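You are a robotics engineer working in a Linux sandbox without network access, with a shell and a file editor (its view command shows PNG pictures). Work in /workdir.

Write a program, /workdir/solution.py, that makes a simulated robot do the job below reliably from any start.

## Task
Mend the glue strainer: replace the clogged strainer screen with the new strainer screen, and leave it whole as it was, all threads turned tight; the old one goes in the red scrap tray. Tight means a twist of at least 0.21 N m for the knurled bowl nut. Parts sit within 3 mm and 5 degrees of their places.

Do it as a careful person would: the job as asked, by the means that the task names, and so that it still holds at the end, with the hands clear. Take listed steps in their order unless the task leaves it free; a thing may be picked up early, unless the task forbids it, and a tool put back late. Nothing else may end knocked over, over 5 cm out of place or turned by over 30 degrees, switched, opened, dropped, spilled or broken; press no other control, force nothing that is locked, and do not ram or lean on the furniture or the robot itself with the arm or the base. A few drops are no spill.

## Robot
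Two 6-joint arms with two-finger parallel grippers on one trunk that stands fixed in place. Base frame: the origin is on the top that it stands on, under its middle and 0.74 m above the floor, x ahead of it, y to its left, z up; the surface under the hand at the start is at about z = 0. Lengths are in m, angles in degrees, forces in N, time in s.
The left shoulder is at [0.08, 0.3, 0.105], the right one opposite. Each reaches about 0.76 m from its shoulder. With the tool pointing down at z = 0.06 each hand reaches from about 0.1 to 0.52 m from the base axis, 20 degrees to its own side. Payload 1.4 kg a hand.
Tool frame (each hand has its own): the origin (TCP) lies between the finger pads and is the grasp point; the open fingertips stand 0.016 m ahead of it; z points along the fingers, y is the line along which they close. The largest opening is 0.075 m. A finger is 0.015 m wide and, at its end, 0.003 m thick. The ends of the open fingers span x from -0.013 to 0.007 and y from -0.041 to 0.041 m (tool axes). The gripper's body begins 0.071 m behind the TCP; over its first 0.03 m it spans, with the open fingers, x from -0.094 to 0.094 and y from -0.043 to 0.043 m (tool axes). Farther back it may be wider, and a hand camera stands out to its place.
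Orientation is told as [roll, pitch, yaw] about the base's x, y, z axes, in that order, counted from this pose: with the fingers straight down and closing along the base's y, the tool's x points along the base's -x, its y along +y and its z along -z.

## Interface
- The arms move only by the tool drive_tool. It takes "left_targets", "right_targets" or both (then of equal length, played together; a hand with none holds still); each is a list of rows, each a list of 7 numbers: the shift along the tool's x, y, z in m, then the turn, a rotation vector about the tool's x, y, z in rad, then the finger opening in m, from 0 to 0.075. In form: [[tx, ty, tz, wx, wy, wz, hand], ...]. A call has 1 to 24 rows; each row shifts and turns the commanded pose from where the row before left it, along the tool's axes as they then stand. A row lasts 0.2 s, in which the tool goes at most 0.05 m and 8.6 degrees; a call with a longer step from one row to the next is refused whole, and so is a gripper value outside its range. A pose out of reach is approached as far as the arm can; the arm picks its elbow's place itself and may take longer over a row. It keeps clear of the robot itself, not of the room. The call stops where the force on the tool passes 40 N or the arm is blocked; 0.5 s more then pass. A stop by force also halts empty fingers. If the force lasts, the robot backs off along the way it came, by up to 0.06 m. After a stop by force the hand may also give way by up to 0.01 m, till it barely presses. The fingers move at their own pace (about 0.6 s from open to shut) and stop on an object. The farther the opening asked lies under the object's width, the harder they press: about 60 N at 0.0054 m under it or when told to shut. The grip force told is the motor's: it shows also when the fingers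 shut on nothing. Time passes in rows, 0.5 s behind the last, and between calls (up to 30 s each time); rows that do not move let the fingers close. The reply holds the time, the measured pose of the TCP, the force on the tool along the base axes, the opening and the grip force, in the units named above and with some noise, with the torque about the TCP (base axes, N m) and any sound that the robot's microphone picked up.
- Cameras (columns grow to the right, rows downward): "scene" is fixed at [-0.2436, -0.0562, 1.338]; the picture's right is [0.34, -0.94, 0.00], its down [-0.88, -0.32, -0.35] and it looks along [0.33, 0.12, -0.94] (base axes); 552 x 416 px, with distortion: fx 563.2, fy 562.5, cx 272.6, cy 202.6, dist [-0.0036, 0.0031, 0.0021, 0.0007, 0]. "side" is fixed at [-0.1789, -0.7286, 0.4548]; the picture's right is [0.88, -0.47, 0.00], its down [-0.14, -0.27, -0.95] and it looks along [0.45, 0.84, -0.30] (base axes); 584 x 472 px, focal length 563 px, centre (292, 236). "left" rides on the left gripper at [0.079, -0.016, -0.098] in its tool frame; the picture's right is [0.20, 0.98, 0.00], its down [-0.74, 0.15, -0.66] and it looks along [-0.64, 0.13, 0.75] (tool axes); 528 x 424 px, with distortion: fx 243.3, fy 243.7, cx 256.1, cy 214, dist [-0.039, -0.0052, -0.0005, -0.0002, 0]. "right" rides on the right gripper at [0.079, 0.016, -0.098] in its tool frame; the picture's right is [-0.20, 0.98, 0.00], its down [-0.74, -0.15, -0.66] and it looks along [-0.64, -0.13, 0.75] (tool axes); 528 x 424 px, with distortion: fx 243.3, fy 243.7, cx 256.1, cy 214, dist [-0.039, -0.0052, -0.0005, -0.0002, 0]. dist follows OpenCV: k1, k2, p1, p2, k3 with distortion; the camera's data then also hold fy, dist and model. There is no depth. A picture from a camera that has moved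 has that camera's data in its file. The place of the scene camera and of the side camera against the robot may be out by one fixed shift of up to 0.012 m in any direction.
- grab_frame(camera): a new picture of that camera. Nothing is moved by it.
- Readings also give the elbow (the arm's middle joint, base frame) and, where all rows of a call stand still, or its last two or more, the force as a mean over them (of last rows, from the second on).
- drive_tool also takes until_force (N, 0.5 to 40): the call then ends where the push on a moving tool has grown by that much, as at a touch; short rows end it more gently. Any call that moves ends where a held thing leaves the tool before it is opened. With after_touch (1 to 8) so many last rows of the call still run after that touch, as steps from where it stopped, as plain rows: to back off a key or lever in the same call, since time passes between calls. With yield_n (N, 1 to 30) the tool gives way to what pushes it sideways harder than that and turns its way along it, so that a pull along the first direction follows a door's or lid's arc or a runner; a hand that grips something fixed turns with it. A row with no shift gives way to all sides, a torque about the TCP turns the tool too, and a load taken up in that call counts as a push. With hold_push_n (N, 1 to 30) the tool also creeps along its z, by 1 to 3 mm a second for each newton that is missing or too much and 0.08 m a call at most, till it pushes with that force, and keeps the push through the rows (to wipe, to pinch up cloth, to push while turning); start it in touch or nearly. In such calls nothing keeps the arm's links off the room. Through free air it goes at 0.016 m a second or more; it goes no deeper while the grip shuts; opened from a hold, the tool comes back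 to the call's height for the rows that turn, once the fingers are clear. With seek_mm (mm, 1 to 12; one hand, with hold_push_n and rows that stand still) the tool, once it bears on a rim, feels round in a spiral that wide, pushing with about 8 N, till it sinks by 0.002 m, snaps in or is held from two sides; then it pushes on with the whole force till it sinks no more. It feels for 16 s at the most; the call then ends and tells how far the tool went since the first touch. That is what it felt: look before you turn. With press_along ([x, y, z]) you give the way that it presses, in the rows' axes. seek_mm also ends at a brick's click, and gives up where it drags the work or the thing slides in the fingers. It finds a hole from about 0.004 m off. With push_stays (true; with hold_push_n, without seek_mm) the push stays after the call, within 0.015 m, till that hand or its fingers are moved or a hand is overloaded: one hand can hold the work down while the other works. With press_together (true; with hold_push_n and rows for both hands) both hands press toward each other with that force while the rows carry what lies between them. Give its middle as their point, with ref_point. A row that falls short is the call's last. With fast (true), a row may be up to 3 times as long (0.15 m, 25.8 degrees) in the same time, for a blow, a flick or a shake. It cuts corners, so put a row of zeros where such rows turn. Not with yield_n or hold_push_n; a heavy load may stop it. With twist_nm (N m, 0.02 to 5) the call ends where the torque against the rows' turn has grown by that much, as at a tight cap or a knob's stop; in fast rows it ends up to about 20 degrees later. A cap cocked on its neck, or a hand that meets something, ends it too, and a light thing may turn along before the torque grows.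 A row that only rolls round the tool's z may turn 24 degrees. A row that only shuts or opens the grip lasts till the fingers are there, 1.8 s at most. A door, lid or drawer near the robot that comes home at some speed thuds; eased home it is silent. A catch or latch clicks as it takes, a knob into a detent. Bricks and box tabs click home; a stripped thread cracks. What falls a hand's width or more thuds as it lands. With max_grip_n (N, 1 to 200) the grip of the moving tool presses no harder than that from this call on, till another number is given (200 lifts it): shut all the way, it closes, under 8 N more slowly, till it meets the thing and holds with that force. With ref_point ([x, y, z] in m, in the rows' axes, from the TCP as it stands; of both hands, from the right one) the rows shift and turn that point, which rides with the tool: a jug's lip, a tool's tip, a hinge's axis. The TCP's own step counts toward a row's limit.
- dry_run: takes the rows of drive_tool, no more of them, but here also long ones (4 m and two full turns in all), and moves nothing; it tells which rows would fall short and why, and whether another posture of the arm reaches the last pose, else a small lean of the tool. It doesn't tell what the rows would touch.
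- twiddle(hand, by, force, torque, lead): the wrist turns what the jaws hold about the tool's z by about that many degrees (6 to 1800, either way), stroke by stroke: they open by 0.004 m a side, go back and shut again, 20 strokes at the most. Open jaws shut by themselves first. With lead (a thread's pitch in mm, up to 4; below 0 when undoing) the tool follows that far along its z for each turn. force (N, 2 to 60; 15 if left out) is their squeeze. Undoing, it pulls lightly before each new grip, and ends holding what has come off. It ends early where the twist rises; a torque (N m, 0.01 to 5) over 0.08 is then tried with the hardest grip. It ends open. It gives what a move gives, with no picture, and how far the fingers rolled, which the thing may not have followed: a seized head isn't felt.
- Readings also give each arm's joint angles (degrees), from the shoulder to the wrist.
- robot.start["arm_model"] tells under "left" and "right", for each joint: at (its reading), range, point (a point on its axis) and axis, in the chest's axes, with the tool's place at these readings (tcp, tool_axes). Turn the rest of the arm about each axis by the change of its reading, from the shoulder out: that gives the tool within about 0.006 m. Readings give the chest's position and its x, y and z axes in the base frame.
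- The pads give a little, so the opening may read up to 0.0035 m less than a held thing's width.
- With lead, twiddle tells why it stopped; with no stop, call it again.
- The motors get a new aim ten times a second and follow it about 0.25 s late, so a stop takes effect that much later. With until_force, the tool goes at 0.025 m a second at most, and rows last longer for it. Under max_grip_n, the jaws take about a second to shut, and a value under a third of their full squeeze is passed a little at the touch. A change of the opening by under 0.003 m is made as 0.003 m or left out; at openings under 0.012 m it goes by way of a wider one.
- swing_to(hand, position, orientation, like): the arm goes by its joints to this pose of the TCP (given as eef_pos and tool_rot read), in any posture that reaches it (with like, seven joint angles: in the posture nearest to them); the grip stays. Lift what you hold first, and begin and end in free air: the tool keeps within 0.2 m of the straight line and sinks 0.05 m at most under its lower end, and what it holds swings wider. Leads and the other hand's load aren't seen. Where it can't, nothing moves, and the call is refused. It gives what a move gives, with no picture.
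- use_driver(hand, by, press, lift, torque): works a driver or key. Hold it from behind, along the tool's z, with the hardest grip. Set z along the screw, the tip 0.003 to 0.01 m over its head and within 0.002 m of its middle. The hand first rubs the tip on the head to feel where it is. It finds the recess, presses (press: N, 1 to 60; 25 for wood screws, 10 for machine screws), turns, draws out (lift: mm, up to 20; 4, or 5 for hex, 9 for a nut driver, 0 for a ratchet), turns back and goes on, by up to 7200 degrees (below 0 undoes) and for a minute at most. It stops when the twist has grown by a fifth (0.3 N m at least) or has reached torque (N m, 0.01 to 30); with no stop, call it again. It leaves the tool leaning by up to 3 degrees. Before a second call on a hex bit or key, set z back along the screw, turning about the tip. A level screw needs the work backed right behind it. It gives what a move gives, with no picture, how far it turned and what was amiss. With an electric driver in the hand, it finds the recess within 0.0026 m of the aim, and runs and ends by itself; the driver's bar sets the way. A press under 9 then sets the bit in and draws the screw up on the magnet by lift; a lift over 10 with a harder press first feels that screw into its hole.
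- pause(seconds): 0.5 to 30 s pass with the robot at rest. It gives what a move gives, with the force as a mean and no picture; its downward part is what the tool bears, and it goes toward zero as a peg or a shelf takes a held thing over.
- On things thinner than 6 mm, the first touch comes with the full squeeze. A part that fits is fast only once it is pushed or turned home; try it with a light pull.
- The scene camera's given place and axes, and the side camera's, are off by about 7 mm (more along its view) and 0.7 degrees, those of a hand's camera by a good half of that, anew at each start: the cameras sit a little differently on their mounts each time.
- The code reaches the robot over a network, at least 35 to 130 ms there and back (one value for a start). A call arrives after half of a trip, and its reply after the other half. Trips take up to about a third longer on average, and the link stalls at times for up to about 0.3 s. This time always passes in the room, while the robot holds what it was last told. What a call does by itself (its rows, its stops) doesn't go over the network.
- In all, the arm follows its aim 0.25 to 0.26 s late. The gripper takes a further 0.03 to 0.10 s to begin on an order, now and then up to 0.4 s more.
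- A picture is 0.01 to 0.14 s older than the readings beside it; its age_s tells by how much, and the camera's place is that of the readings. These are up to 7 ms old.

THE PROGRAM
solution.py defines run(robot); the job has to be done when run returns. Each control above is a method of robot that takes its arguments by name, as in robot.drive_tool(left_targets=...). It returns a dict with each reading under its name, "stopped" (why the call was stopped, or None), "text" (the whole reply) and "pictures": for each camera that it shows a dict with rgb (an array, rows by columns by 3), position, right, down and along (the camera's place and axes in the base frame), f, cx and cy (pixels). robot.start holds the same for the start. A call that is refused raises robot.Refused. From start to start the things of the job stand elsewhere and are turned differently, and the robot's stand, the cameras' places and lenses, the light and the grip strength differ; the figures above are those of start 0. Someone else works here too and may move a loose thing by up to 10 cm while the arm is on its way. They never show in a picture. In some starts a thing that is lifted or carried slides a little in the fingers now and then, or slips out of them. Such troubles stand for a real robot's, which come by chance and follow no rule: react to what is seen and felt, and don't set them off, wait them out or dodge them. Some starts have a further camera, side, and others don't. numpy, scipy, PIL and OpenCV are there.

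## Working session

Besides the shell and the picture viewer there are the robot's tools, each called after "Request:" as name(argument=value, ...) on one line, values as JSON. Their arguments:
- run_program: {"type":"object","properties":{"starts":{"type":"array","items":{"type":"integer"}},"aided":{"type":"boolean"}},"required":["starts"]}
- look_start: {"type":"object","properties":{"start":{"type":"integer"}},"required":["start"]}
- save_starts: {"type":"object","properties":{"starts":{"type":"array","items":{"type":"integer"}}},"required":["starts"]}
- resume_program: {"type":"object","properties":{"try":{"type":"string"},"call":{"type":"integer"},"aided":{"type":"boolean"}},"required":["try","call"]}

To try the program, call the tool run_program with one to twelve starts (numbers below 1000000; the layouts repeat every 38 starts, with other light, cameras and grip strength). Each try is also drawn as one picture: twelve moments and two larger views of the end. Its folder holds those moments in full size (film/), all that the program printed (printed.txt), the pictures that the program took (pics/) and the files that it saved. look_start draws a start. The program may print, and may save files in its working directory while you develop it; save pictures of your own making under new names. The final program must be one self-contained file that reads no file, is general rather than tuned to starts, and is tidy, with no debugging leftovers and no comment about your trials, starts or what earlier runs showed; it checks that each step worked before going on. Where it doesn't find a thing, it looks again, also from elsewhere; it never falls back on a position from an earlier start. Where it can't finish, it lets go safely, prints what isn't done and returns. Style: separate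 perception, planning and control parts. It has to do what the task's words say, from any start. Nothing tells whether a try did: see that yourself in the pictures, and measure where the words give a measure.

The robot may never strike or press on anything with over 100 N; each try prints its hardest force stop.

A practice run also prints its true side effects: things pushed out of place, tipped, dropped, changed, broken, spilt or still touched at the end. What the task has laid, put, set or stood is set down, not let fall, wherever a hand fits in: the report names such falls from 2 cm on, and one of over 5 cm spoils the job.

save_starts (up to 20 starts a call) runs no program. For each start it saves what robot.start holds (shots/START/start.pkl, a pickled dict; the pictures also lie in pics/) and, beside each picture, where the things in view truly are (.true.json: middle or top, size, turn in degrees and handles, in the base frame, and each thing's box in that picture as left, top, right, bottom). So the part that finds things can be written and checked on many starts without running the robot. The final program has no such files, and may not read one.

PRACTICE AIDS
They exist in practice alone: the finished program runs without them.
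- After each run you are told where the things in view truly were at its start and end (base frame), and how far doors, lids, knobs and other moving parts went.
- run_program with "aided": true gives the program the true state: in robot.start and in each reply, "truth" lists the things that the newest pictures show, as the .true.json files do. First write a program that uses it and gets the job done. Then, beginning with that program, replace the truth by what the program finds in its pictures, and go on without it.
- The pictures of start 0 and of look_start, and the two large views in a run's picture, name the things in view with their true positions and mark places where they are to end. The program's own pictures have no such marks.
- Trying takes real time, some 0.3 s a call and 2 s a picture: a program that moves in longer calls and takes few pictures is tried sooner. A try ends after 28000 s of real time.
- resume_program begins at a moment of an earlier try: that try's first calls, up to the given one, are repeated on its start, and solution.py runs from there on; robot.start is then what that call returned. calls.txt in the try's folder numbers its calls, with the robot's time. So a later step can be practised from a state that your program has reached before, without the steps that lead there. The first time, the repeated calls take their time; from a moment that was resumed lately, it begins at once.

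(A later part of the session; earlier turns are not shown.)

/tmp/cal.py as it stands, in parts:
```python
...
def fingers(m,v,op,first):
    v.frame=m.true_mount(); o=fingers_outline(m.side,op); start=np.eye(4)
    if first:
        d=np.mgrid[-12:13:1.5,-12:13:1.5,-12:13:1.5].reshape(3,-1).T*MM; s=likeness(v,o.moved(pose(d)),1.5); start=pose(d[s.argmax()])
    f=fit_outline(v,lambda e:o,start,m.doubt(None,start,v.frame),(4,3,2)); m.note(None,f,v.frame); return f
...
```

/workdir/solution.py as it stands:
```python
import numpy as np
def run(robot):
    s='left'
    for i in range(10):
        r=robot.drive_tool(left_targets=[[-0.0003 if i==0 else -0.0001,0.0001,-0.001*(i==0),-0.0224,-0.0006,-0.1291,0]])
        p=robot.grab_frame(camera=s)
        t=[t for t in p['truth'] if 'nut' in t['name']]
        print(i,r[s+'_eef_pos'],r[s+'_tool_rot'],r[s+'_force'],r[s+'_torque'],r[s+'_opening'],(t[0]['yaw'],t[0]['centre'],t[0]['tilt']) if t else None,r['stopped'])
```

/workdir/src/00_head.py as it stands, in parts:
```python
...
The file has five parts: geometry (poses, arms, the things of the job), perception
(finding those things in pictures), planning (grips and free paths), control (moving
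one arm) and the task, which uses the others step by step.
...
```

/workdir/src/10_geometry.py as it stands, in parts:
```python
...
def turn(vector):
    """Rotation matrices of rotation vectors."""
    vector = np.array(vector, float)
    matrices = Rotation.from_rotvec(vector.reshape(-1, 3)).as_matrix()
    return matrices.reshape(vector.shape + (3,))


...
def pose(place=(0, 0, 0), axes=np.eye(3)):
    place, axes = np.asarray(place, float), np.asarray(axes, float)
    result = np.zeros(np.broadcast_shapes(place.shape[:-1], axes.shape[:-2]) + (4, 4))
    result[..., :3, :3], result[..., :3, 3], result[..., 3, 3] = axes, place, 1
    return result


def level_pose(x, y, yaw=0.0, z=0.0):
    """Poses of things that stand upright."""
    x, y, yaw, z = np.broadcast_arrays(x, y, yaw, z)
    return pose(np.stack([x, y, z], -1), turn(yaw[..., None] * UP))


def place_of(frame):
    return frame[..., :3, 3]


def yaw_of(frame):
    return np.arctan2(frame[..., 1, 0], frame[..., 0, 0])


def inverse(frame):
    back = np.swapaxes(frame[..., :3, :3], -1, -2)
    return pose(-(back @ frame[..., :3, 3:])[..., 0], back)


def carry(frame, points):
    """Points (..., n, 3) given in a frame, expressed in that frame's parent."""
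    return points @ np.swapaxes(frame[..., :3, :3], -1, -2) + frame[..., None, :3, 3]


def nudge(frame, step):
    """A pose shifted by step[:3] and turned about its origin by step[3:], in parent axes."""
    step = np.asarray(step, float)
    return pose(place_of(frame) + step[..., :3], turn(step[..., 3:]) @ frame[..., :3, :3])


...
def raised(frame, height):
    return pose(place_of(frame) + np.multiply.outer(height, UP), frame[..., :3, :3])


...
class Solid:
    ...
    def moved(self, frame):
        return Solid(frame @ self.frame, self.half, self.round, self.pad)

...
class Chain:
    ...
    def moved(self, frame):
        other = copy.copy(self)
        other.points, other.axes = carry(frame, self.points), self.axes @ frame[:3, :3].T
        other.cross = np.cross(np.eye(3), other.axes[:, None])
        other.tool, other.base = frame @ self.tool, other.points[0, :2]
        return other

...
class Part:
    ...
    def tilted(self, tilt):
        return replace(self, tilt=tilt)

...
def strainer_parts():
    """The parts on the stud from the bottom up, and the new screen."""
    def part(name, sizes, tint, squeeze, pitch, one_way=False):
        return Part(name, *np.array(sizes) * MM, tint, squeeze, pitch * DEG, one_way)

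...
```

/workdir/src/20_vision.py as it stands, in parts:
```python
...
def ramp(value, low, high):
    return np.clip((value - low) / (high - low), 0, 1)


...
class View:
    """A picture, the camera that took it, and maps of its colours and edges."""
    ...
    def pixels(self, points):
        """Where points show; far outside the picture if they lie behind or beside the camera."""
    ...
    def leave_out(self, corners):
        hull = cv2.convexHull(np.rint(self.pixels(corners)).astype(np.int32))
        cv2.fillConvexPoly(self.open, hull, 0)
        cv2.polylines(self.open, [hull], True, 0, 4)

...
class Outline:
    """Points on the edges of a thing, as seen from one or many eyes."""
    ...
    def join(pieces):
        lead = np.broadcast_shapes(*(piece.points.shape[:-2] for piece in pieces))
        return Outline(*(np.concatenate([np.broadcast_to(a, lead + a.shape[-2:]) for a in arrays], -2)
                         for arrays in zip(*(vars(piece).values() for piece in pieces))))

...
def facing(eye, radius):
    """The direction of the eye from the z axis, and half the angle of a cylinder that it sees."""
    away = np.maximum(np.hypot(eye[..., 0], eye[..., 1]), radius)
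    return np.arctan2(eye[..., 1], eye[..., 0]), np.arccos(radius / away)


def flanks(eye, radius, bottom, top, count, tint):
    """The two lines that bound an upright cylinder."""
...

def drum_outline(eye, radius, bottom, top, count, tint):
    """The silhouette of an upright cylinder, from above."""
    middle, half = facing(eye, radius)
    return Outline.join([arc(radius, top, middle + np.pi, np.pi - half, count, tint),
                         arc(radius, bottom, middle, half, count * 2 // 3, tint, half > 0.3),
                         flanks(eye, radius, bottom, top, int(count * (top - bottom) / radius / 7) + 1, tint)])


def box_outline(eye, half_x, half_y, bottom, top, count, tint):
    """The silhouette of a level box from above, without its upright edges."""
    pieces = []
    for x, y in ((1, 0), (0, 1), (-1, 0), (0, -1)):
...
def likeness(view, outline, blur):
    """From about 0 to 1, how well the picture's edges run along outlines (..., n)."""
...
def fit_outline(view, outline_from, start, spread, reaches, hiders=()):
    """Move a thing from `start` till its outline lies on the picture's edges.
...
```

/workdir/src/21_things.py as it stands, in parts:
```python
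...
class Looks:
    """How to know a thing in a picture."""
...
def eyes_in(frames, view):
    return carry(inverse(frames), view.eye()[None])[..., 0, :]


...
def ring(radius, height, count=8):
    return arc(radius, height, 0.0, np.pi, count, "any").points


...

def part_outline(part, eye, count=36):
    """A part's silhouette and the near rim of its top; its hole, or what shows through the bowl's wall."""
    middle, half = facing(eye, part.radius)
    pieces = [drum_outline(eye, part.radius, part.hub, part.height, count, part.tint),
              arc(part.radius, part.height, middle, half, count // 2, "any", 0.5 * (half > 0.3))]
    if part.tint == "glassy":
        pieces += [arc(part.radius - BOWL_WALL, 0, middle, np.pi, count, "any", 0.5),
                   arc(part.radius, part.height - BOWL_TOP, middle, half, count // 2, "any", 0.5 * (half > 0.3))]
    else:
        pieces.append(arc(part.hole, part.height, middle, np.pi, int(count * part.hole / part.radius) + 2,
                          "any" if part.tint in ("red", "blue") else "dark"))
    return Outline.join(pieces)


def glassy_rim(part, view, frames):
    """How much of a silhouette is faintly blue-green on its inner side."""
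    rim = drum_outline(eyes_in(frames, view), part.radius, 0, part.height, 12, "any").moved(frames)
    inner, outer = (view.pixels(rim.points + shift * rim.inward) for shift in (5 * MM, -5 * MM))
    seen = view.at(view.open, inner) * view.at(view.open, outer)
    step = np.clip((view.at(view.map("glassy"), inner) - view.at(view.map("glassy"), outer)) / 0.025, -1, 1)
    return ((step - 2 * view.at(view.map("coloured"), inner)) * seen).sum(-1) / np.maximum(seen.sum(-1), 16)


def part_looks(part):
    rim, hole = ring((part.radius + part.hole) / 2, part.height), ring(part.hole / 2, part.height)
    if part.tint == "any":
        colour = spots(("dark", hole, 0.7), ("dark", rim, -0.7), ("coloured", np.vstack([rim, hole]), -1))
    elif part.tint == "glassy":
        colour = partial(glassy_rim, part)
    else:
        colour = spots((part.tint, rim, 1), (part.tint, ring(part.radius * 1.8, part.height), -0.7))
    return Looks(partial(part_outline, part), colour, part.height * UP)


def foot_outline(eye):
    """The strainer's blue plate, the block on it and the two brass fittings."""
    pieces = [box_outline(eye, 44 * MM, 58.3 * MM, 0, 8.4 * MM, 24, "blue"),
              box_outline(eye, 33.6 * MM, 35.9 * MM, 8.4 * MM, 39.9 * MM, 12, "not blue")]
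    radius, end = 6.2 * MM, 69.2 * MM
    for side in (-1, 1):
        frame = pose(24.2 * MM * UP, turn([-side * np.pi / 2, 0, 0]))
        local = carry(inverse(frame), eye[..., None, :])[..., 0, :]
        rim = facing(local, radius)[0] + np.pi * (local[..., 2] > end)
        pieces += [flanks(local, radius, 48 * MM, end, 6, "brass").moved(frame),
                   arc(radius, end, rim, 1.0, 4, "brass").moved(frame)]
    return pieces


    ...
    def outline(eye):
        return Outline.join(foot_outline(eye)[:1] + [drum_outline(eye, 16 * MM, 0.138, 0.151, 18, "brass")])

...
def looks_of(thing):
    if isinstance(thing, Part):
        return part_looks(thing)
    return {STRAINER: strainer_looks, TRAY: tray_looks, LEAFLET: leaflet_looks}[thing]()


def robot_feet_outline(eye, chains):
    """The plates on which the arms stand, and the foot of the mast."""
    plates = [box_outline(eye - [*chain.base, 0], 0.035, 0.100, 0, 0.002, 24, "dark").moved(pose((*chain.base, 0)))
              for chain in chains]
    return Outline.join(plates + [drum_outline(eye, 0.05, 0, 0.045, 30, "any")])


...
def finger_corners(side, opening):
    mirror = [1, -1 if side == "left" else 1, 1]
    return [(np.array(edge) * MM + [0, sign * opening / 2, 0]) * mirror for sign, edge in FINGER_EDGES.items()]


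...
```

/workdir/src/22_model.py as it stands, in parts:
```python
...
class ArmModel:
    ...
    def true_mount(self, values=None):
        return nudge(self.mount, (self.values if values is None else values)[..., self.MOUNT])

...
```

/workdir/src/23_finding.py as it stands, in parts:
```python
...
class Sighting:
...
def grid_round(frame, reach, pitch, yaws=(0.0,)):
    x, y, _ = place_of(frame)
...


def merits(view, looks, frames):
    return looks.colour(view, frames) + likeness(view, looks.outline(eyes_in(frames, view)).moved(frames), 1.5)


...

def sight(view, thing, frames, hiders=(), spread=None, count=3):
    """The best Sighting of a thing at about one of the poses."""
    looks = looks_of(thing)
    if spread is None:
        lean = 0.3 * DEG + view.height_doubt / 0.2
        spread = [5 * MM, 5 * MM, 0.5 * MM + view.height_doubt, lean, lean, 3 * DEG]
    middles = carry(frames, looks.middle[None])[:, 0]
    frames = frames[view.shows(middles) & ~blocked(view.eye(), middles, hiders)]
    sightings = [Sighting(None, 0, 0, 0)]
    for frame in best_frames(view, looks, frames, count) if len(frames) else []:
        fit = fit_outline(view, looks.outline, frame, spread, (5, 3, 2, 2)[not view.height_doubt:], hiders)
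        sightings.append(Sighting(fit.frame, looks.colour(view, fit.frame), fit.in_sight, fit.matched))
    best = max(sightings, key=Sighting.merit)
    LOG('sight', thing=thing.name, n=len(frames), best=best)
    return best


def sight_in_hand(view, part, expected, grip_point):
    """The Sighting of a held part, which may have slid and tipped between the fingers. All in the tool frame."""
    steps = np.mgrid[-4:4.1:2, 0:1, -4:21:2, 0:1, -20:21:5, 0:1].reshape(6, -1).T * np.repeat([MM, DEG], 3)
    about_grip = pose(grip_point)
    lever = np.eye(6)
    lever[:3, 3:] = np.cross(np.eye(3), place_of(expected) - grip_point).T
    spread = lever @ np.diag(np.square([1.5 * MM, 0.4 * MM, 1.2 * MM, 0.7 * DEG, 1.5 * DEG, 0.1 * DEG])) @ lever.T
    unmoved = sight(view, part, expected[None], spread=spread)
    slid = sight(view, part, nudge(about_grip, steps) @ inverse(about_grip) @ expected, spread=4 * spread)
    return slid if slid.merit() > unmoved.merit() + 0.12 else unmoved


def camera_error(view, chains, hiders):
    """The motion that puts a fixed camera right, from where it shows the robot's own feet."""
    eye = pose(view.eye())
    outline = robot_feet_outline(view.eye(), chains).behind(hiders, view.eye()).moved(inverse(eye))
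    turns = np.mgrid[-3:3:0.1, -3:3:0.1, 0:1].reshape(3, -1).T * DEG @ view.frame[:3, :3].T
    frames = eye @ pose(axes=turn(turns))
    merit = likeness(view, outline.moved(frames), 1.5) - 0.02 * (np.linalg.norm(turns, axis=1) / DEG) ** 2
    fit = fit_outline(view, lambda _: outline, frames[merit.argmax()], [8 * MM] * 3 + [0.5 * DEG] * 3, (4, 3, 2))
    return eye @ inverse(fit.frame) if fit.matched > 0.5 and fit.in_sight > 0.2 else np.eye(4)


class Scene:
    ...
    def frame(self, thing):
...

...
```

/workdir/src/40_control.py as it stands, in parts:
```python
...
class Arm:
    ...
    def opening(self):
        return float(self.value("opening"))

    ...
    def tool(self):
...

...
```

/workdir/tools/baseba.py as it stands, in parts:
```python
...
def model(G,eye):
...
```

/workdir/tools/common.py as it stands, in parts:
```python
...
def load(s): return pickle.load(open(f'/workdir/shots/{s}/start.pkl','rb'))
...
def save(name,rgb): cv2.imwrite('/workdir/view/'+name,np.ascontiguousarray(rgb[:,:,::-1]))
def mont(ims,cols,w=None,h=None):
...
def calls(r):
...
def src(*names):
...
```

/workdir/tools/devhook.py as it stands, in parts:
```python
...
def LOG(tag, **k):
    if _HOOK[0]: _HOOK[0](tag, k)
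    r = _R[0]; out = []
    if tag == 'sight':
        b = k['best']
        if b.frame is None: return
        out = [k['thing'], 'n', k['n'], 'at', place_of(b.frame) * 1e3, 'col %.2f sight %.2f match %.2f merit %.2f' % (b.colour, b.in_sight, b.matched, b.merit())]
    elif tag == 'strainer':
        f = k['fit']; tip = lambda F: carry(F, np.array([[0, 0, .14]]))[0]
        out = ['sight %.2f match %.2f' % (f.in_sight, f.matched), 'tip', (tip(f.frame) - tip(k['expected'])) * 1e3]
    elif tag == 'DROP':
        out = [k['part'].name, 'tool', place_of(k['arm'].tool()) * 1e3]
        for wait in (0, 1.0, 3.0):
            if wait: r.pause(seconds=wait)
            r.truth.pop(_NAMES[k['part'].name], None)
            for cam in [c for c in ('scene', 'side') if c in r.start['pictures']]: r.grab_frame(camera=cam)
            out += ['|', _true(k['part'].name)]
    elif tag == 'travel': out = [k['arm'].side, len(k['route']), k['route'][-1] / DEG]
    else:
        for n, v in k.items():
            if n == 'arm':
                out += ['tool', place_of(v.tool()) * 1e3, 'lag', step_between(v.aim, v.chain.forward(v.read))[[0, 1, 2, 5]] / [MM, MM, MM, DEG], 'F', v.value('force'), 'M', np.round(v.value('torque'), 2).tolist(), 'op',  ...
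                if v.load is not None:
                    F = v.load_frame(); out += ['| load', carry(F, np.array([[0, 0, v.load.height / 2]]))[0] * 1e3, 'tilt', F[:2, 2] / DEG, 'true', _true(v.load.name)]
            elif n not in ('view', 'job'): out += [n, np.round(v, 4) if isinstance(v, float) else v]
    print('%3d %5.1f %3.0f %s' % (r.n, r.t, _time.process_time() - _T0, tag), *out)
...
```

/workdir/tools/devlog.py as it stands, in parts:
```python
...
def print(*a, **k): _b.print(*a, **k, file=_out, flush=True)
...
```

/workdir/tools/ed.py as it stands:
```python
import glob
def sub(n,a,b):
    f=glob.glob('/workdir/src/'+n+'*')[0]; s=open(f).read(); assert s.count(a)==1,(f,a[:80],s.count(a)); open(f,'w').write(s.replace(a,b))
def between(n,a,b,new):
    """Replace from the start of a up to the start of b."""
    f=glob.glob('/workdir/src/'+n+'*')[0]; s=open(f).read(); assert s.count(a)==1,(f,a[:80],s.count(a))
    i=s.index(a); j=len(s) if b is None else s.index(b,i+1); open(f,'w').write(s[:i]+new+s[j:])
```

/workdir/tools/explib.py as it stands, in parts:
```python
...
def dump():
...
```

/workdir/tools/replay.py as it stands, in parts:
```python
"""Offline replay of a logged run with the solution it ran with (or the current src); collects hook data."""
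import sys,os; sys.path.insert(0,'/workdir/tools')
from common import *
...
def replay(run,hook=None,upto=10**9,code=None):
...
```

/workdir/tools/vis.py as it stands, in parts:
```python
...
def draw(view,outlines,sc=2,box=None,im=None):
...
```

View /workdir/view/m.png

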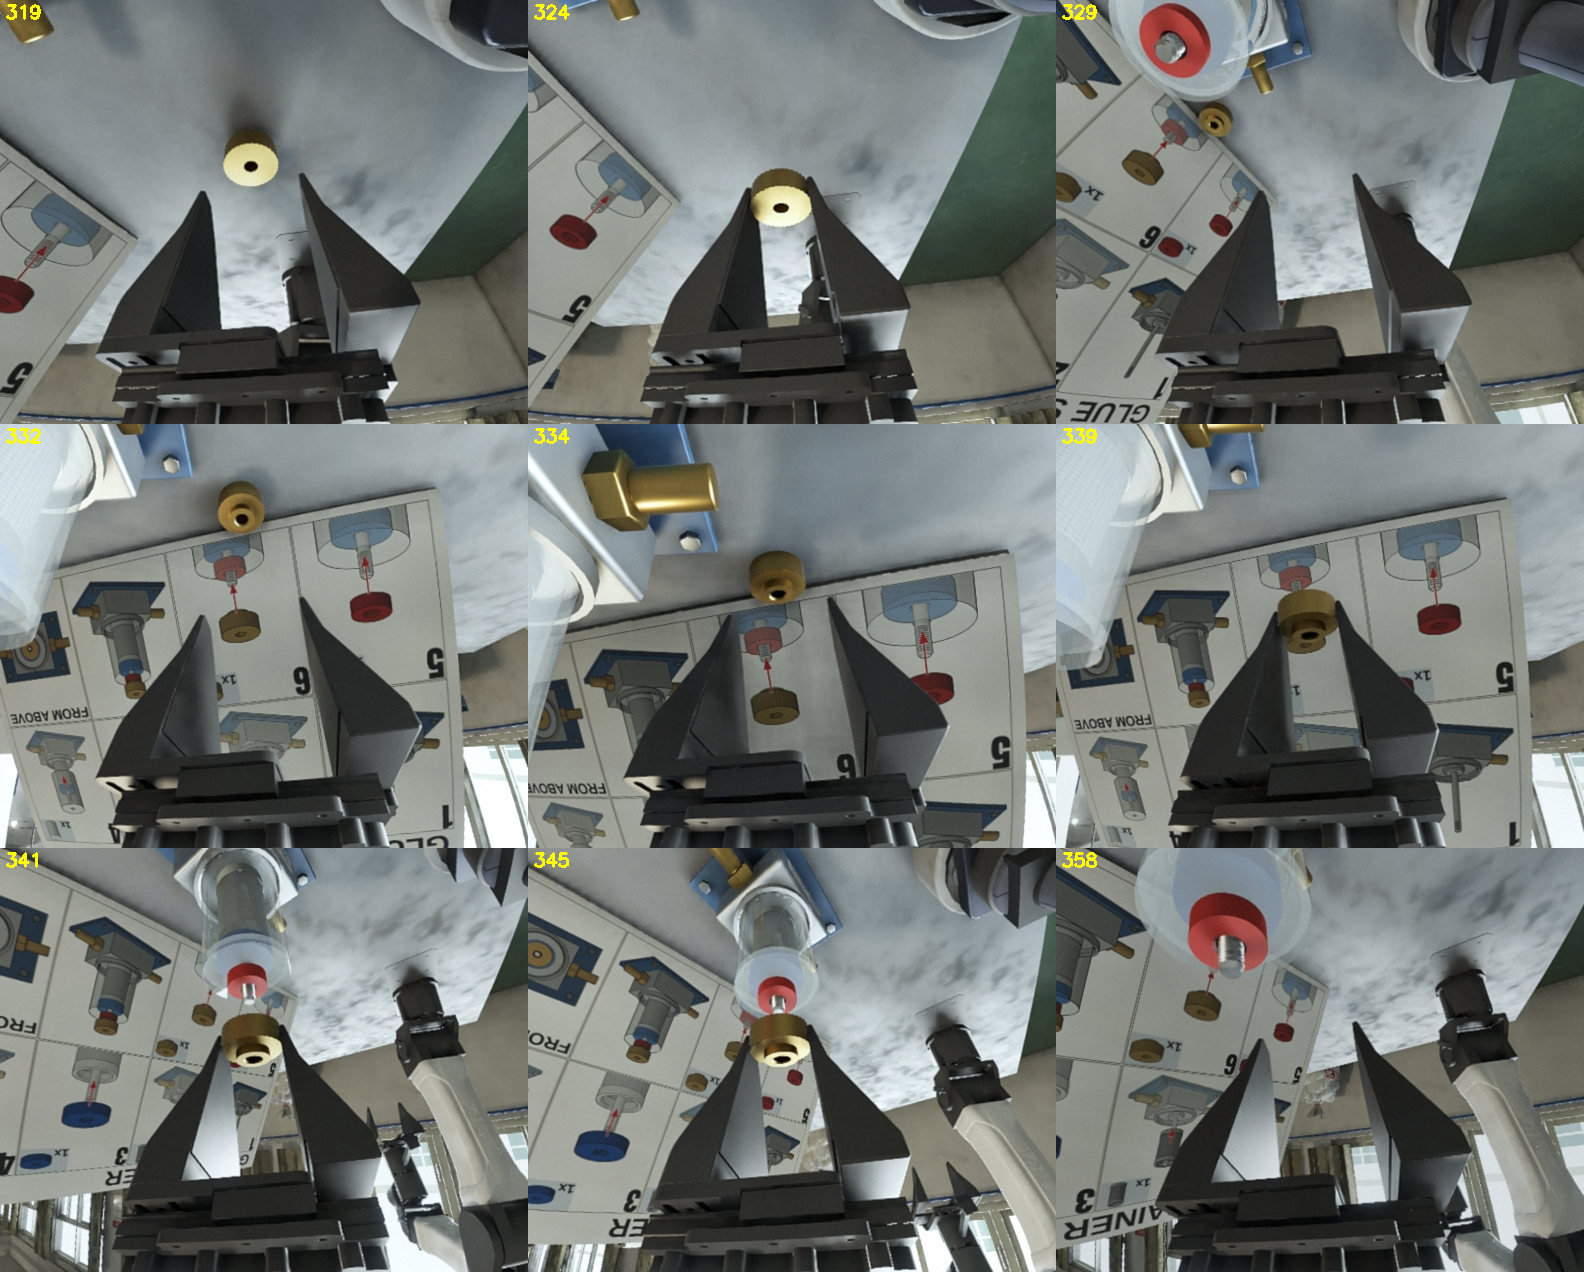

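```bash
cd /workdir && cat > /tmp/e2.py <<'E'
import sys; sys.path.insert(0,'/workdir/tools')
from ed import *
sub('20','''def drum_outline(eye, radius, bottom, top, count, tint):
    """The silhouette of an upright cylinder, from above."""
    middle, half = facing(eye, radius)
    return Outline.join([arc(radius, top, middle + np.pi, np.pi - half, count, tint),
                         arc(radius, bottom, middle, half, count * 2 // 3, tint, half > 0.3),
                         flanks(eye, radius, bottom, top, int(count * (top - bottom) / radius / 7) + 1, tint)])
''','''def drum_outline(eye, radius, bottom, top, count, tint):
    """The silhouette of a cylinder along z."""
    middle, half = facing(eye, radius)
    pieces = [flanks(eye, radius, bottom, top, int(count * (top - bottom) / radius / 7) + 1, tint)]
    for level, shows in ((top, eye[..., 2] > top), (bottom, eye[..., 2] < bottom)):
        if shows.any():
            pieces.append(arc(radius, level, middle + np.pi, np.pi - half, count, tint, shows))
        if not shows.all():
            pieces.append(arc(radius, level, middle, half, count * 2 // 3, tint, ~shows & (half > 0.3)))
    return Outline.join(pieces)
''')
between('21','def part_outline(part, eye, count=36):','def foot_outline(eye):','''def part_outline(part, eye, count=36):
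    """A part's silhouette, the rim and the hole of the end that shows, and what is seen through the bowl."""
    shape, radius = part.shape(), part.radius
    eye = carry(inverse(shape), eye[..., None, :])[..., 0, :]
    (middle, half), above, below = facing(eye, radius), eye[..., 2] > part.height, eye[..., 2] < 0
    pieces = [drum_outline(eye, radius, part.hub, part.height, count, part.tint)]
    for rim, end, shows in ((part.height, part.height, above), (part.hub, 0, below)):
        if shows.any():
            pieces.append(arc(radius, rim, middle, half, count // 2, "any", 0.5 * shows * (half > 0.3)))
        if shows.any() and part.tint != "glassy":
            pieces.append(arc(part.hole, end, middle, np.pi, int(count * part.hole / radius) + 2,
                              "any" if part.tint in ("red", "blue") else "dark", shows))
    if part.hub and below.any():
        pieces.append(arc(HUB_RADIUS, 0, middle, np.pi, count // 2, "any", below))
    if part.tint == "glassy":
        pieces += [arc(radius - BOWL_WALL, 0, middle, np.pi, count, "any", 0.5),
                   arc(radius, part.height - BOWL_TOP, middle, half, count // 2, "any", 0.5 * (half > 0.3))]
    return Outline.join(pieces).moved(shape)


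def part_colour(part, view, frames):
    """How well the colours just inside and outside a part's silhouette suit it."""
    frames = frames @ part.shape()
    eyes = eyes_in(frames, view)
    rim = drum_outline(eyes, part.radius, part.hub, part.height, 12, "any")
    centre = view.pixels(carry(frames, np.outer([part.hub + part.height], UP) / 2))
    spokes = view.pixels(carry(frames, rim.points)) - centre
    inner, outer = centre + 0.75 * spokes, centre + 1.3 * spokes
    weight = rim.weight[..., 0] * view.at(view.open, inner)

    def at(colour, pixels):
        return view.at(view.map(colour), pixels)

    def mean(values):
        return (values * weight).sum(-1) / np.maximum(weight.sum(-1), 0.6 * rim.weight.sum((-2, -1)))

    if part.tint == "glassy":
        step = np.clip((at("glassy", inner) - at("glassy", outer)) / 0.025, -1, 1) * view.at(view.open, outer)
        return mean(step - 2 * at("coloured", inner))
    if part.tint != "any":
        return mean(at(part.tint, inner) - 0.7 * at(part.tint, outer))
    end = np.multiply.outer(part.height * (eyes[..., 2] > 0), UP)[..., None, :]
    hole, wall = (at("dark", view.pixels(carry(frames, ring(radius, 0) + end))).mean(-1)
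                  for radius in (part.hole / 2, (part.radius + part.hole) / 2))
    return 0.7 * (hole - wall) - mean(at("coloured", inner))


def part_looks(part):
    return Looks(partial(part_outline, part), partial(part_colour, part), part.top() * UP)


''')
sub('21','''box_outline(eye - [*chain.base, 0]''','''box_outline(eye - [*chain.base, 0]''')
E
python /tmp/e2.py; cat > /tmp/c1.py <<'E'
# collect pictures with the true poses of standing parts from logged runs
import sys; sys.path.insert(0,'/workdir/tools')
from replay import *
import copy,pickle
D=[]
for run in sys.argv[1:]:
    def hook(g,n,tag,k):
        if tag=='look':
            arm,v,job=k['arm'],k['view'],k['job']; tr=g['_R'][0].truth
            e=L[n]; 
            if e[0]!='grab_frame': return
            D.append(dict(run=run,n=n,pic=e[2]['pictures'][arm.side],open=v.open.copy(),frame=v.frame.copy(),mount=arm.model.true_mount(),side=arm.side,opening=arm.opening(),
               truth={t['name']:t for t in e[2].get('truth',[])},load=arm.load.name if arm.load else None,in_hand=arm.in_hand,tool=arm.tool(),frames={t.name:f for t,f in job.scene.frames.items()},stack=[p.name for p in job.scene.stack]))
    L=calls(run); replay(run,hook)
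pickle.dump(D,open('/tmp/looks.pkl','wb')); print(len(D))
E
export OMP_NUM_THREADS=1; time python /tmp/c1.py 013_start20 013_start5 014_start2 014_start6 014_start7 014_start10 014_start12 014_start14 014_start3
```

```text
Stopped: the nut is not where it was. Not done: nut onto the stud | troubles 7
Done: the strainer has its new screen and is tight; the old screen is in the tray. | troubles 0
Done: the strainer has its new screen and is tight; the old screen is in the tray. | troubles 0
Done: the strainer has its new screen and is tight; the old screen is in the tray. | troubles 0
Stopped: a pose is out of reach. Not done: clogged screen into the tray; new screen onto the stud; retainer onto the stud; bowl onto the stud; collar onto the stud; nut onto the stud | troubles 2
CRASH  put_on_stud
  File "solution.py", line 1869, in screw_tight
  File "solution.py", line 1808, in stroke
  File "solution.py", line 1362, in sweep
  File "solution.py", line 1322, in send
  File "solution.py", line 1948, in call
replay.Robot.Refused: row 1 steps farther than a row can; nothing moved

 | troubles 0
Done: the strainer has its new screen and is tight; the old screen is in the tray. | troubles 0
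Done: the strainer has its new screen and is tight; the old screen is in the tray. | troubles 0
Done: the strainer has its new screen and is tight; the old screen is in the tray. | troubles 0
528
real	4m9.934s
user	4m4.985s
sys	0m4.659s
```

```bash
cd /workdir && cat > /tmp/e3.py <<'E'
import sys; sys.path.insert(0,'/workdir/tools')
from ed import *
between('23','def merits(view, looks, frames):','def sight(view','''def batched(score, frames, size=2000):
    return np.concatenate([score(some) for some in np.array_split(frames, len(frames) // size + 1)])


def edge_merits(view, looks, blur, frames):
    return likeness(view, looks.outline(eyes_in(frames, view)).moved(frames), blur)


def peaks(frames, merit, count, marks, apart):
    """The poses with most merit that put the marks some way apart."""
    marks, best = carry(frames, marks), []
    while len(best) < count and np.isfinite(merit.max()):
        best.append(merit.argmax())
        merit = np.where(np.linalg.norm(marks - marks[best[-1]], axis=-1).max(1) < apart, -np.inf, merit)
    return frames[best]


def best_frames(view, looks, frames, count):
    """The poses, some way apart, at which a thing best fits the picture."""
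    colours = batched(partial(looks.colour, view), frames, 5000)
    chosen = np.argsort(-colours)[:6000 if len(frames) > 20000 else None]
    merit = colours[chosen] + batched(partial(edge_merits, view, looks, 1.5), frames[chosen])
    return peaks(frames[chosen], merit, count, np.zeros((1, 3)), 5 * MM)


''')
between('23','def sight_in_hand(','def camera_error(','''def sight_in_hand(view, part, expected, grip_point):
    """The Sighting of a held part, which may have slid and tipped between the fingers. All in the tool frame."""
    looks, about_grip = looks_of(part), pose(grip_point)
    ends = carry(part.shape(), np.outer([0, part.height], UP))
    lever = np.eye(6)
    lever[:3, 3:] = np.cross(np.eye(3), place_of(expected) - grip_point).T
    spread = lever @ np.diag(np.square([1.5 * MM, 0.4 * MM, 1.2 * MM, 0.7 * DEG, 1.5 * DEG, 0.1 * DEG])) @ lever.T

    def surprise(frames):
        moved = np.linalg.norm(carry(frames, ends) - carry(expected, ends), axis=-1).max(-1)
        return 0.12 * ramp(moved, 1 * MM, 6 * MM) + 2 * moved

    fits = [fit_outline(view, looks.outline, expected, spread, (5, 3, 2, 2))]
    steps = np.mgrid[-6:6.1:1, 0:1, -4:20.1:1, 0:1, -21:22:3, 0:1].reshape(6, -1).T * np.repeat([MM, DEG], 3)
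    frames = nudge(about_grip, steps) @ inverse(about_grip) @ fits[0].frame
    merit = batched(partial(edge_merits, view, looks, 1.0), frames) - surprise(frames)
    fits += [fit_outline(view, looks.outline, frame, spread, (2, 2, 2))
             for frame in peaks(frames, merit, 4, ends, 1.5 * MM)]
    fit = max(fits, key=lambda fit: fit.matched - surprise(fit.frame))
    return Sighting(fit.frame, looks.colour(view, fit.frame), fit.in_sight, fit.matched)


''')
E
python /tmp/e3.py; cat > /tmp/t1.py <<'E'
import sys; sys.path.insert(0,'/workdir/tools')
from common import *
g=src('00','10','20','21','22','23','30'); g['LOG']=lambda *a,**k:0; globals().update({k:v for k,v in g.items() if k[0]!='_'})
D=pickle.load(open('/tmp/looks.pkl','rb')); st,ns=strainer_parts(); P={p.name:p for p in st+[ns]}
N={'nut': 'knurled bowl nut', 'collar': 'red sealing collar', 'bowl': 'clear strainer bowl', 'retainer': 'blue screen retainer','clogged screen': 'clogged strainer screen', 'new screen': 'new strainer screen'}
np.set_printoptions(precision=1,suppress=True,linewidth=200)
import collections,time
R=collections.defaultdict(list); t=time.time()
for d in D:
    if not d['load'] or N[d['load']] not in d['truth']: continue
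    p=P[d['load']]; v=View(d['pic']); v.frame=d['mount']
    for c in finger_corners(d['side'],d['opening']): v.leave_out(c[[2,3,4,5,6]]); v.leave_out(c[[0,1,2,6]])
    tr=d['truth'][N[p.name]]
    if tr['tilt']>90: continue
    v.frame=d['frame']; v.map('red'); v.frame=d['mount']
    s=sight_in_hand(v,p,d['in_hand'],GRIP_POINT)
    e=lambda F:(carry(d['tool']@F,np.array([[0,0,p.height/2]]))[0]-tr['centre'])*1e3
    h=turn([0,0,-yaw_of(d['tool'])-np.pi])
    tl=lambda F:np.degrees(np.arccos((d['tool']@F)[2,2]))-tr['tilt']
    R[p.name].append(np.r_[h@e(d['in_hand']),tl(d['in_hand']),h@e(s.frame),tl(s.frame),10*s.matched,10*s.colour])
    if np.linalg.norm(e(s.frame)-e(d['in_hand']))>2 or s.matched<.6: print(d['run'],d['n'],p.name,R[p.name][-1])
for k,v in R.items(): v=np.array(v); print('%-15s'%k,len(v),'mean',v.mean(0),'sd',v.std(0),'min',v.min(0)[-2:])
print(time.time()-t)
E
export OMP_NUM_THREADS=1; python /tmp/t1.py
```

```text
013_start20 266 collar [-3.7  1.3  3.2 -0.2 -2.1  1.1  1.6  0.6  9.3  6.7]
013_start20 271 collar [-3.   0.4  2.2  0.2 -1.5  0.2  0.8  0.8  9.3  6.7]
014_start2 229 bowl [-1.6 -1.8  1.1 -0.4 -1.6 -1.8  1.1 -0.4  5.7  6.1]
014_start2 231 bowl [-1.2 -1.6  0.8  0.1 -1.2 -1.6  0.9  0.1  5.5  6.4]
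014_start6 157 clogged screen [ 1.8  0.1 -4.1  2.7 -0.8  0.4  0.6  0.8  8.4  7.7]
014_start6 159 clogged screen [ 1.3 -4.9 -6.3 -1.7  0.9 -4.9 -4.1  1.9  8.4  8.9]
014_start7 171 clogged screen [ 0.8  0.1 -2.5  1.2 -0.8 -0.   0.5 -0.1  9.   8. ]
014_start7 190 clogged screen [ 2.4 -3.  -0.4 -0.1  1.  -3.   2.   0.4  8.6  9.4]
014_start7 192 clogged screen [ 1.1 -4.6 -1.3  8.7  0.6 -4.6  5.1 -0.4  7.7  9.3]
014_start12 179 clogged screen [  5.5   0.4 -11.4   7.7   5.5   0.5 -11.4   7.9   5.3   9.1]
014_start12 181 clogged screen [  3.5  -2.6 -11.2  -7.7   4.3  -2.7  -4.5  -0.6   6.5   8.8]
nut             40 mean [ 0.  -0.1 -0.2 -0.2  0.1 -0.1 -0.3 -0.1  9.8  9.3] sd [1.3 1.1 0.9 0.5 1.3 1.1 0.9 0.5 0.2 1.2] min [9.2 4.8]
collar          49 mean [-1.   0.1  0.8 -0.2 -0.7  0.1  0.5  0.4  9.3  8.7] sd [1.8 1.  1.4 0.6 1.5 1.  1.  0.9 0.5 1.6] min [8.1 3.7]
bowl            50 mean [-0.8  0.2  0.3 -0.1 -0.7  0.2  0.2 -0.1  7.1  5.3] sd [1.3 2.2 0.7 0.5 1.3 2.2 0.7 0.5 0.8 1.3] min [5.5 3. ]
retainer        42 mean [-0.7 -0.1  0.3  0.1 -0.4 -0.1  0.   0.3  9.6  8.9] sd [2.1 1.8 0.9 0.4 2.  1.8 0.8 0.6 0.3 1.5] min [8.4 3.9]
clogged screen  20 mean [ 1.1 -1.1 -1.5  0.4  1.  -1.1 -0.2  0.6  8.1  8.7] sd [1.6 1.9 4.1 3.3 1.7 1.8 3.5 1.8 0.9 0.5] min [5.3 7.7]
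new screen      32 mean [-0.1 -0.3 -0.2 -0.3  0.2 -0.3 -0.4 -0.2  8.8  5.6] sd [2.1 1.  1.7 1.1 1.9 0.9 1.6 1.1 0.7 1.4] min [7.2 0.7]
43.43429899215698
```

```bash
cd /workdir && sed -i 's/-4:20.1:1, 0:1, -21:22:3/-8:20.1:1, 0:1, -21:22:3/' src/23_finding.py && cat > /tmp/t2.py <<'E'
exec(open('/tmp/t1.py').read().split('import collections')[0])
import collections,time
R=collections.defaultdict(list); t=time.time()
for d in D:
    v=None
    for name,f in d['frames'].items():
        if name not in P or N[name] not in d['truth']: continue
        tr=d['truth'][N[name]]; p=P[name]
        if np.linalg.norm(np.subtract(tr['centre'],place_of(d['tool']))[:2])>0.04: continue
        if v is None: v=View(d['pic']); v.frame=d['frame']; v.open=d['open']; v.height_doubt=2.5*MM
        fr=grid_round(level_pose(*tr['centre'][:2]),12*MM,2*MM); fr=np.concatenate([raised(fr,h*v.height_doubt) for h in (-1.5,0,1.5)])
        s=sight(v,p,fr)
        if s.frame is None: continue
        row=[s.colour,s.in_sight,s.matched,s.merit()]
        if p.one_way:
            o=sight(v,p.tilted(FLIPPED),fr); row+=[o.colour,o.matched,o.merit()-s.merit()]
            if tr['tilt']>90: print('flipped',np.round(row,2).tolist()); continue
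        R[name].append(row)
np.set_printoptions(precision=2)
for k,v in R.items(): v=np.array(v); print('%-15s'%k,len(v),'mean',v.mean(0),'min',v.min(0),'max',v.max(0))
E
export OMP_NUM_THREADS=1; python /tmp/t2.py
```

```text
nut             25 mean [ 0.79  1.    0.97  1.76  0.79  0.78 -0.18] min [ 0.26  1.    0.93  1.23  0.26  0.73 -0.23] max [ 1.    1.    0.99  1.99  1.    0.9  -0.09]
collar          26 mean [0.99 1.   0.94 1.93] min [0.67 1.   0.89 1.59] max [1. 1. 1. 2.]
bowl            25 mean [ 0.81  1.    0.68  1.49  0.82  0.54 -0.13] min [ 0.47  1.    0.54  1.05  0.54  0.38 -0.23] max [ 0.99  1.    0.86  1.8   0.99  0.7  -0.04]
retainer        25 mean [0.93 1.   0.96 1.89] min [0.63 1.   0.92 1.6 ] max [1. 1. 1. 2.]
new screen      16 mean [0.6  1.   0.83 1.42] min [0.43 1.   0.71 1.16] max [0.7  1.   0.92 1.6 ]
clogged screen  3 mean [0.85 1.   0.94 1.79] min [0.84 1.   0.93 1.78] max [0.86 1.   0.94 1.79]
```

```bash
cd /workdir && cat > /tmp/t3.py <<'E'
exec(open('/tmp/t1.py').read().split('import collections')[0])
from vis import draw
ims=[]
for d in D:
    if d['run']!='013_start20' or d['n'] not in (319,329,332,334,339): continue
    tr=d['truth'][N['nut']]; p=P['nut']; print(d['n'],tr)
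    v=View(d['pic']); v.frame=d['frame']; v.open=d['open']; v.height_doubt=2.5*MM
    fr=grid_round(level_pose(*tr['centre'][:2]),12*MM,2*MM); fr=np.concatenate([raised(fr,h*v.height_doubt+tr['centre'][2]-.009) for h in (-1.5,0,1.5)])
    for t in (0,FLIPPED):
        q=p.tilted(t); s=sight(v,q,fr); print('  ',t,place_of(s.frame)*1e3,np.round([s.colour,s.matched],2).tolist())
        c=v.pixels(place_of(s.frame)+.009*UP)
        ims.append(draw(v,[part_outline(q,eyes_in(s.frame,v)).moved(s.frame)],4,(c[0]-40,c[1]-40,80,80)))
save('m.png',mont(ims[::2]+ims[1::2],5))
E
export OMP_NUM_THREADS=1; python /tmp/t3.py
```

```text
319 {'name': 'knurled bowl nut', 'centre': [0.103, 0.1, 0.009], 'size': [0.031, 0.031, 0.018], 'yaw': 110.0, 'tilt': 0, 'foot_top_z': [0.0, 0.018]}
   0 [101.2  98.9   0.9] [0.47, 0.95]
   3.141592653589793 [101.2  99.1   5.7] [0.47, 0.77]Traceback (most recent call last):
  File "/tmp/t3.py", line 6, in <module>
    tr=d['truth'][N['nut']]; p=P['nut']; print(d['n'],tr)
       ~~~~~~~~~~^^^^^^^^^^
KeyError: 'knurled bowl nut'
```

View /workdir/view/m.png

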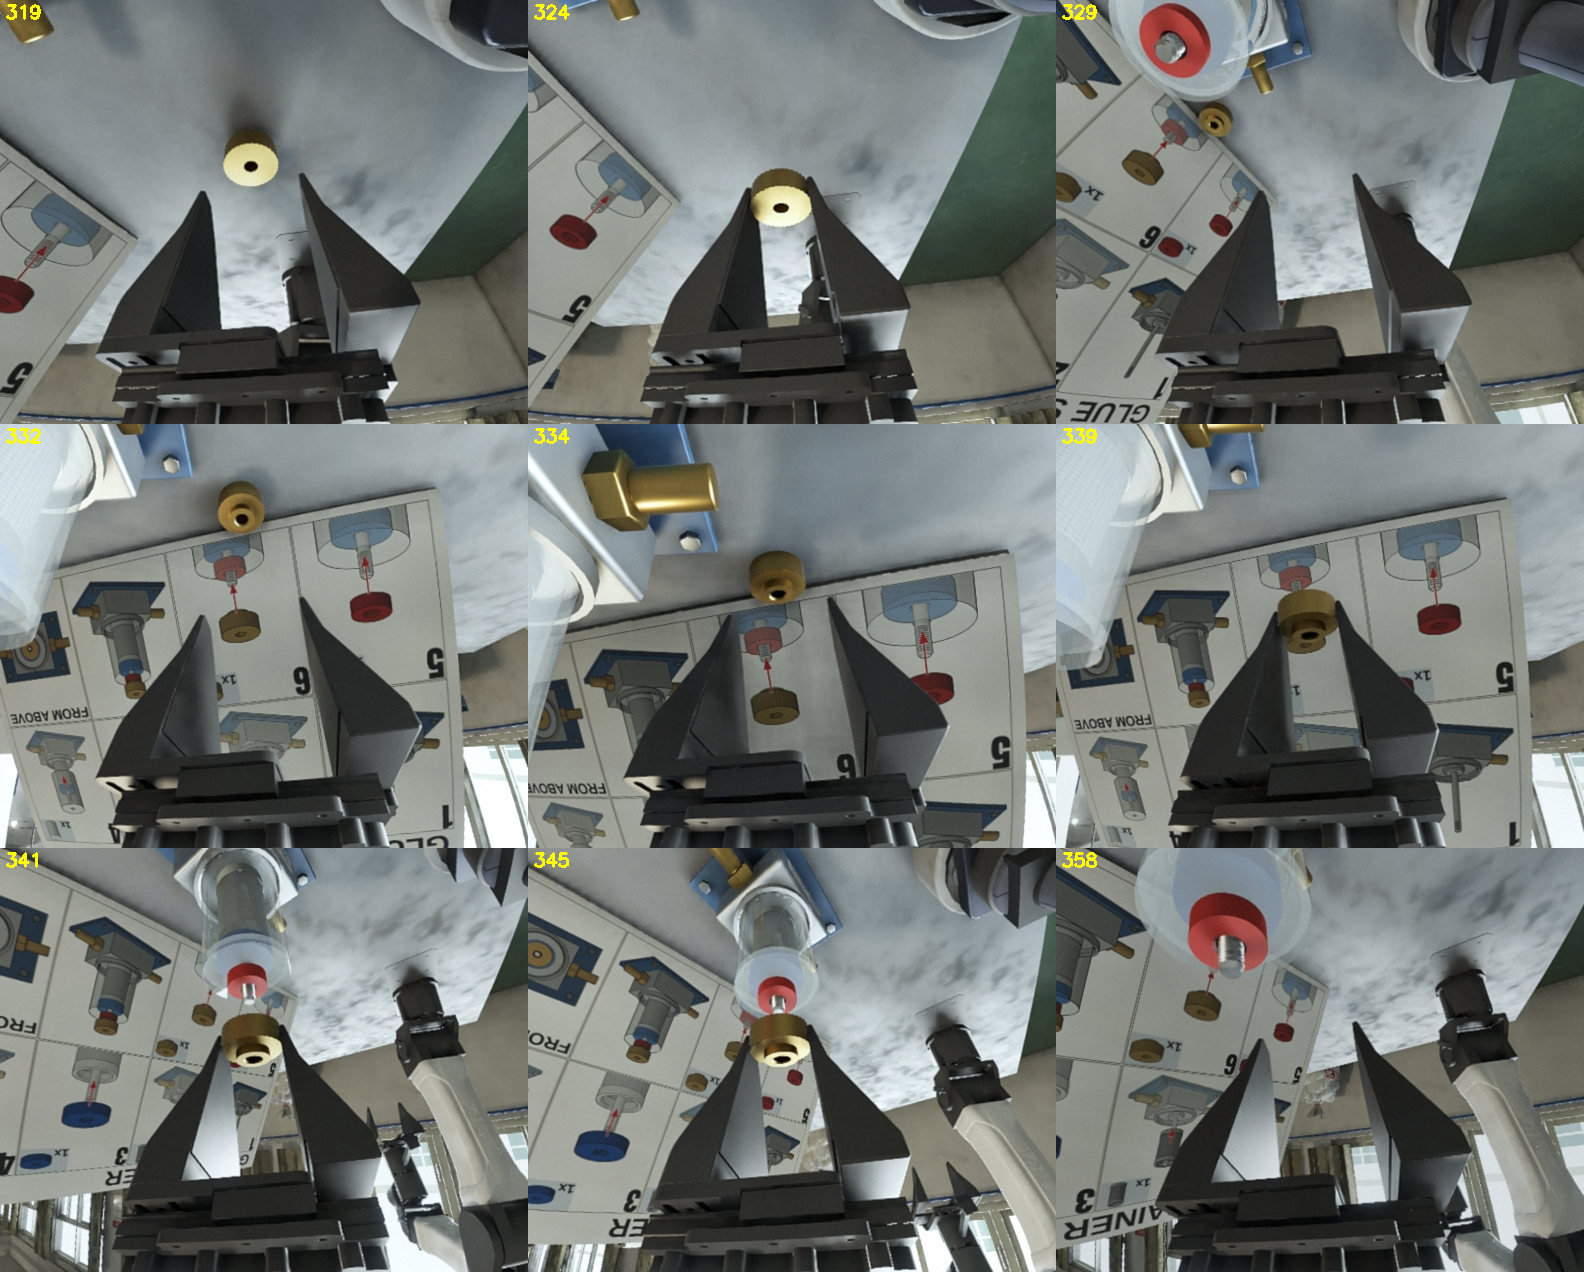

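```bash
cd /workdir && sed -i 's/(319,329,332,334,339)/(319,332,334,339)/; s/ims\[1::2\],5/ims[1::2],4/' /tmp/t3.py && export OMP_NUM_THREADS=1; python /tmp/t3.py
```

```text
319 {'name': 'knurled bowl nut', 'centre': [0.103, 0.1, 0.009], 'size': [0.031, 0.031, 0.018], 'yaw': 110.0, 'tilt': 0, 'foot_top_z': [0.0, 0.018]}
   0 [101.2  98.9   0.9] [0.47, 0.95]
   3.141592653589793 [101.2  99.1   5.7] [0.47, 0.77]Traceback (most recent call last):
  File "/tmp/t3.py", line 6, in <module>
    tr=d['truth'][N['nut']]; p=P['nut']; print(d['n'],tr)
       ~~~~~~~~~~^^^^^^^^^^
KeyError: 'knurled bowl nut'
```

```bash
cd /workdir && sed -i "s/tr=d\['truth'\]\[N\['nut'\]\]; p/tr=d['truth'].get(N['nut'],dict(centre=(place_of(d['frames']['nut'] if 'nut' in d['frames'] else d['tool']@d['in_hand'])+.009*UP))); p/" /tmp/t3.py && export OMP_NUM_THREADS=1; python /tmp/t3.py; python - <<'E'
import sys; sys.path.insert(0,'tools')
from common import *
L=calls('013_start20')
for n in (326,329,332,334,339,341): print(n,[(t['name'],t['centre'],t['tilt']) for t in L[n][2].get('truth',[]) if 'nut' in t['name'] or 'strainer' not in t['name']])
E
```

```text
319 {'name': 'knurled bowl nut', 'centre': [0.103, 0.1, 0.009], 'size': [0.031, 0.031, 0.018], 'yaw': 110.0, 'tilt': 0, 'foot_top_z': [0.0, 0.018]}
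   0 [101.2  98.9   0.9] [0.47, 0.95]
   3.141592653589793 [101.2  99.1   5.7] [0.47, 0.77]
332 {'centre': array([0.2, 0. , 0. ])}
   0 [238.1  39.8  -4.9] [0.99, 0.9]
   3.141592653589793 [238.1  39.8   0. ] [0.99, 0.84]
334 {'centre': array([0.2, 0. , 0. ])}
   0 [238.1  39.2  -4.4] [0.95, 0.83]
   3.141592653589793 [238.8  39.2   0. ] [0.95, 0.77]
339 {'name': 'knurled bowl nut', 'centre': [0.236, 0.035, 0.088], 'size': [0.031, 0.031, 0.018], 'yaw': 54.0, 'tilt': 179, 'foot_top_z': [0.079, 0.098]}
   0 [248.6  28.9  78.9] [0.57, 0.6]
   3.141592653589793 [250.1  29.2  83. ] [0.58, 0.62]
326 []
329 []
332 []
334 []Traceback (most recent call last):
  File "<stdin>", line 4, in <module>
KeyError: 'centre'
```

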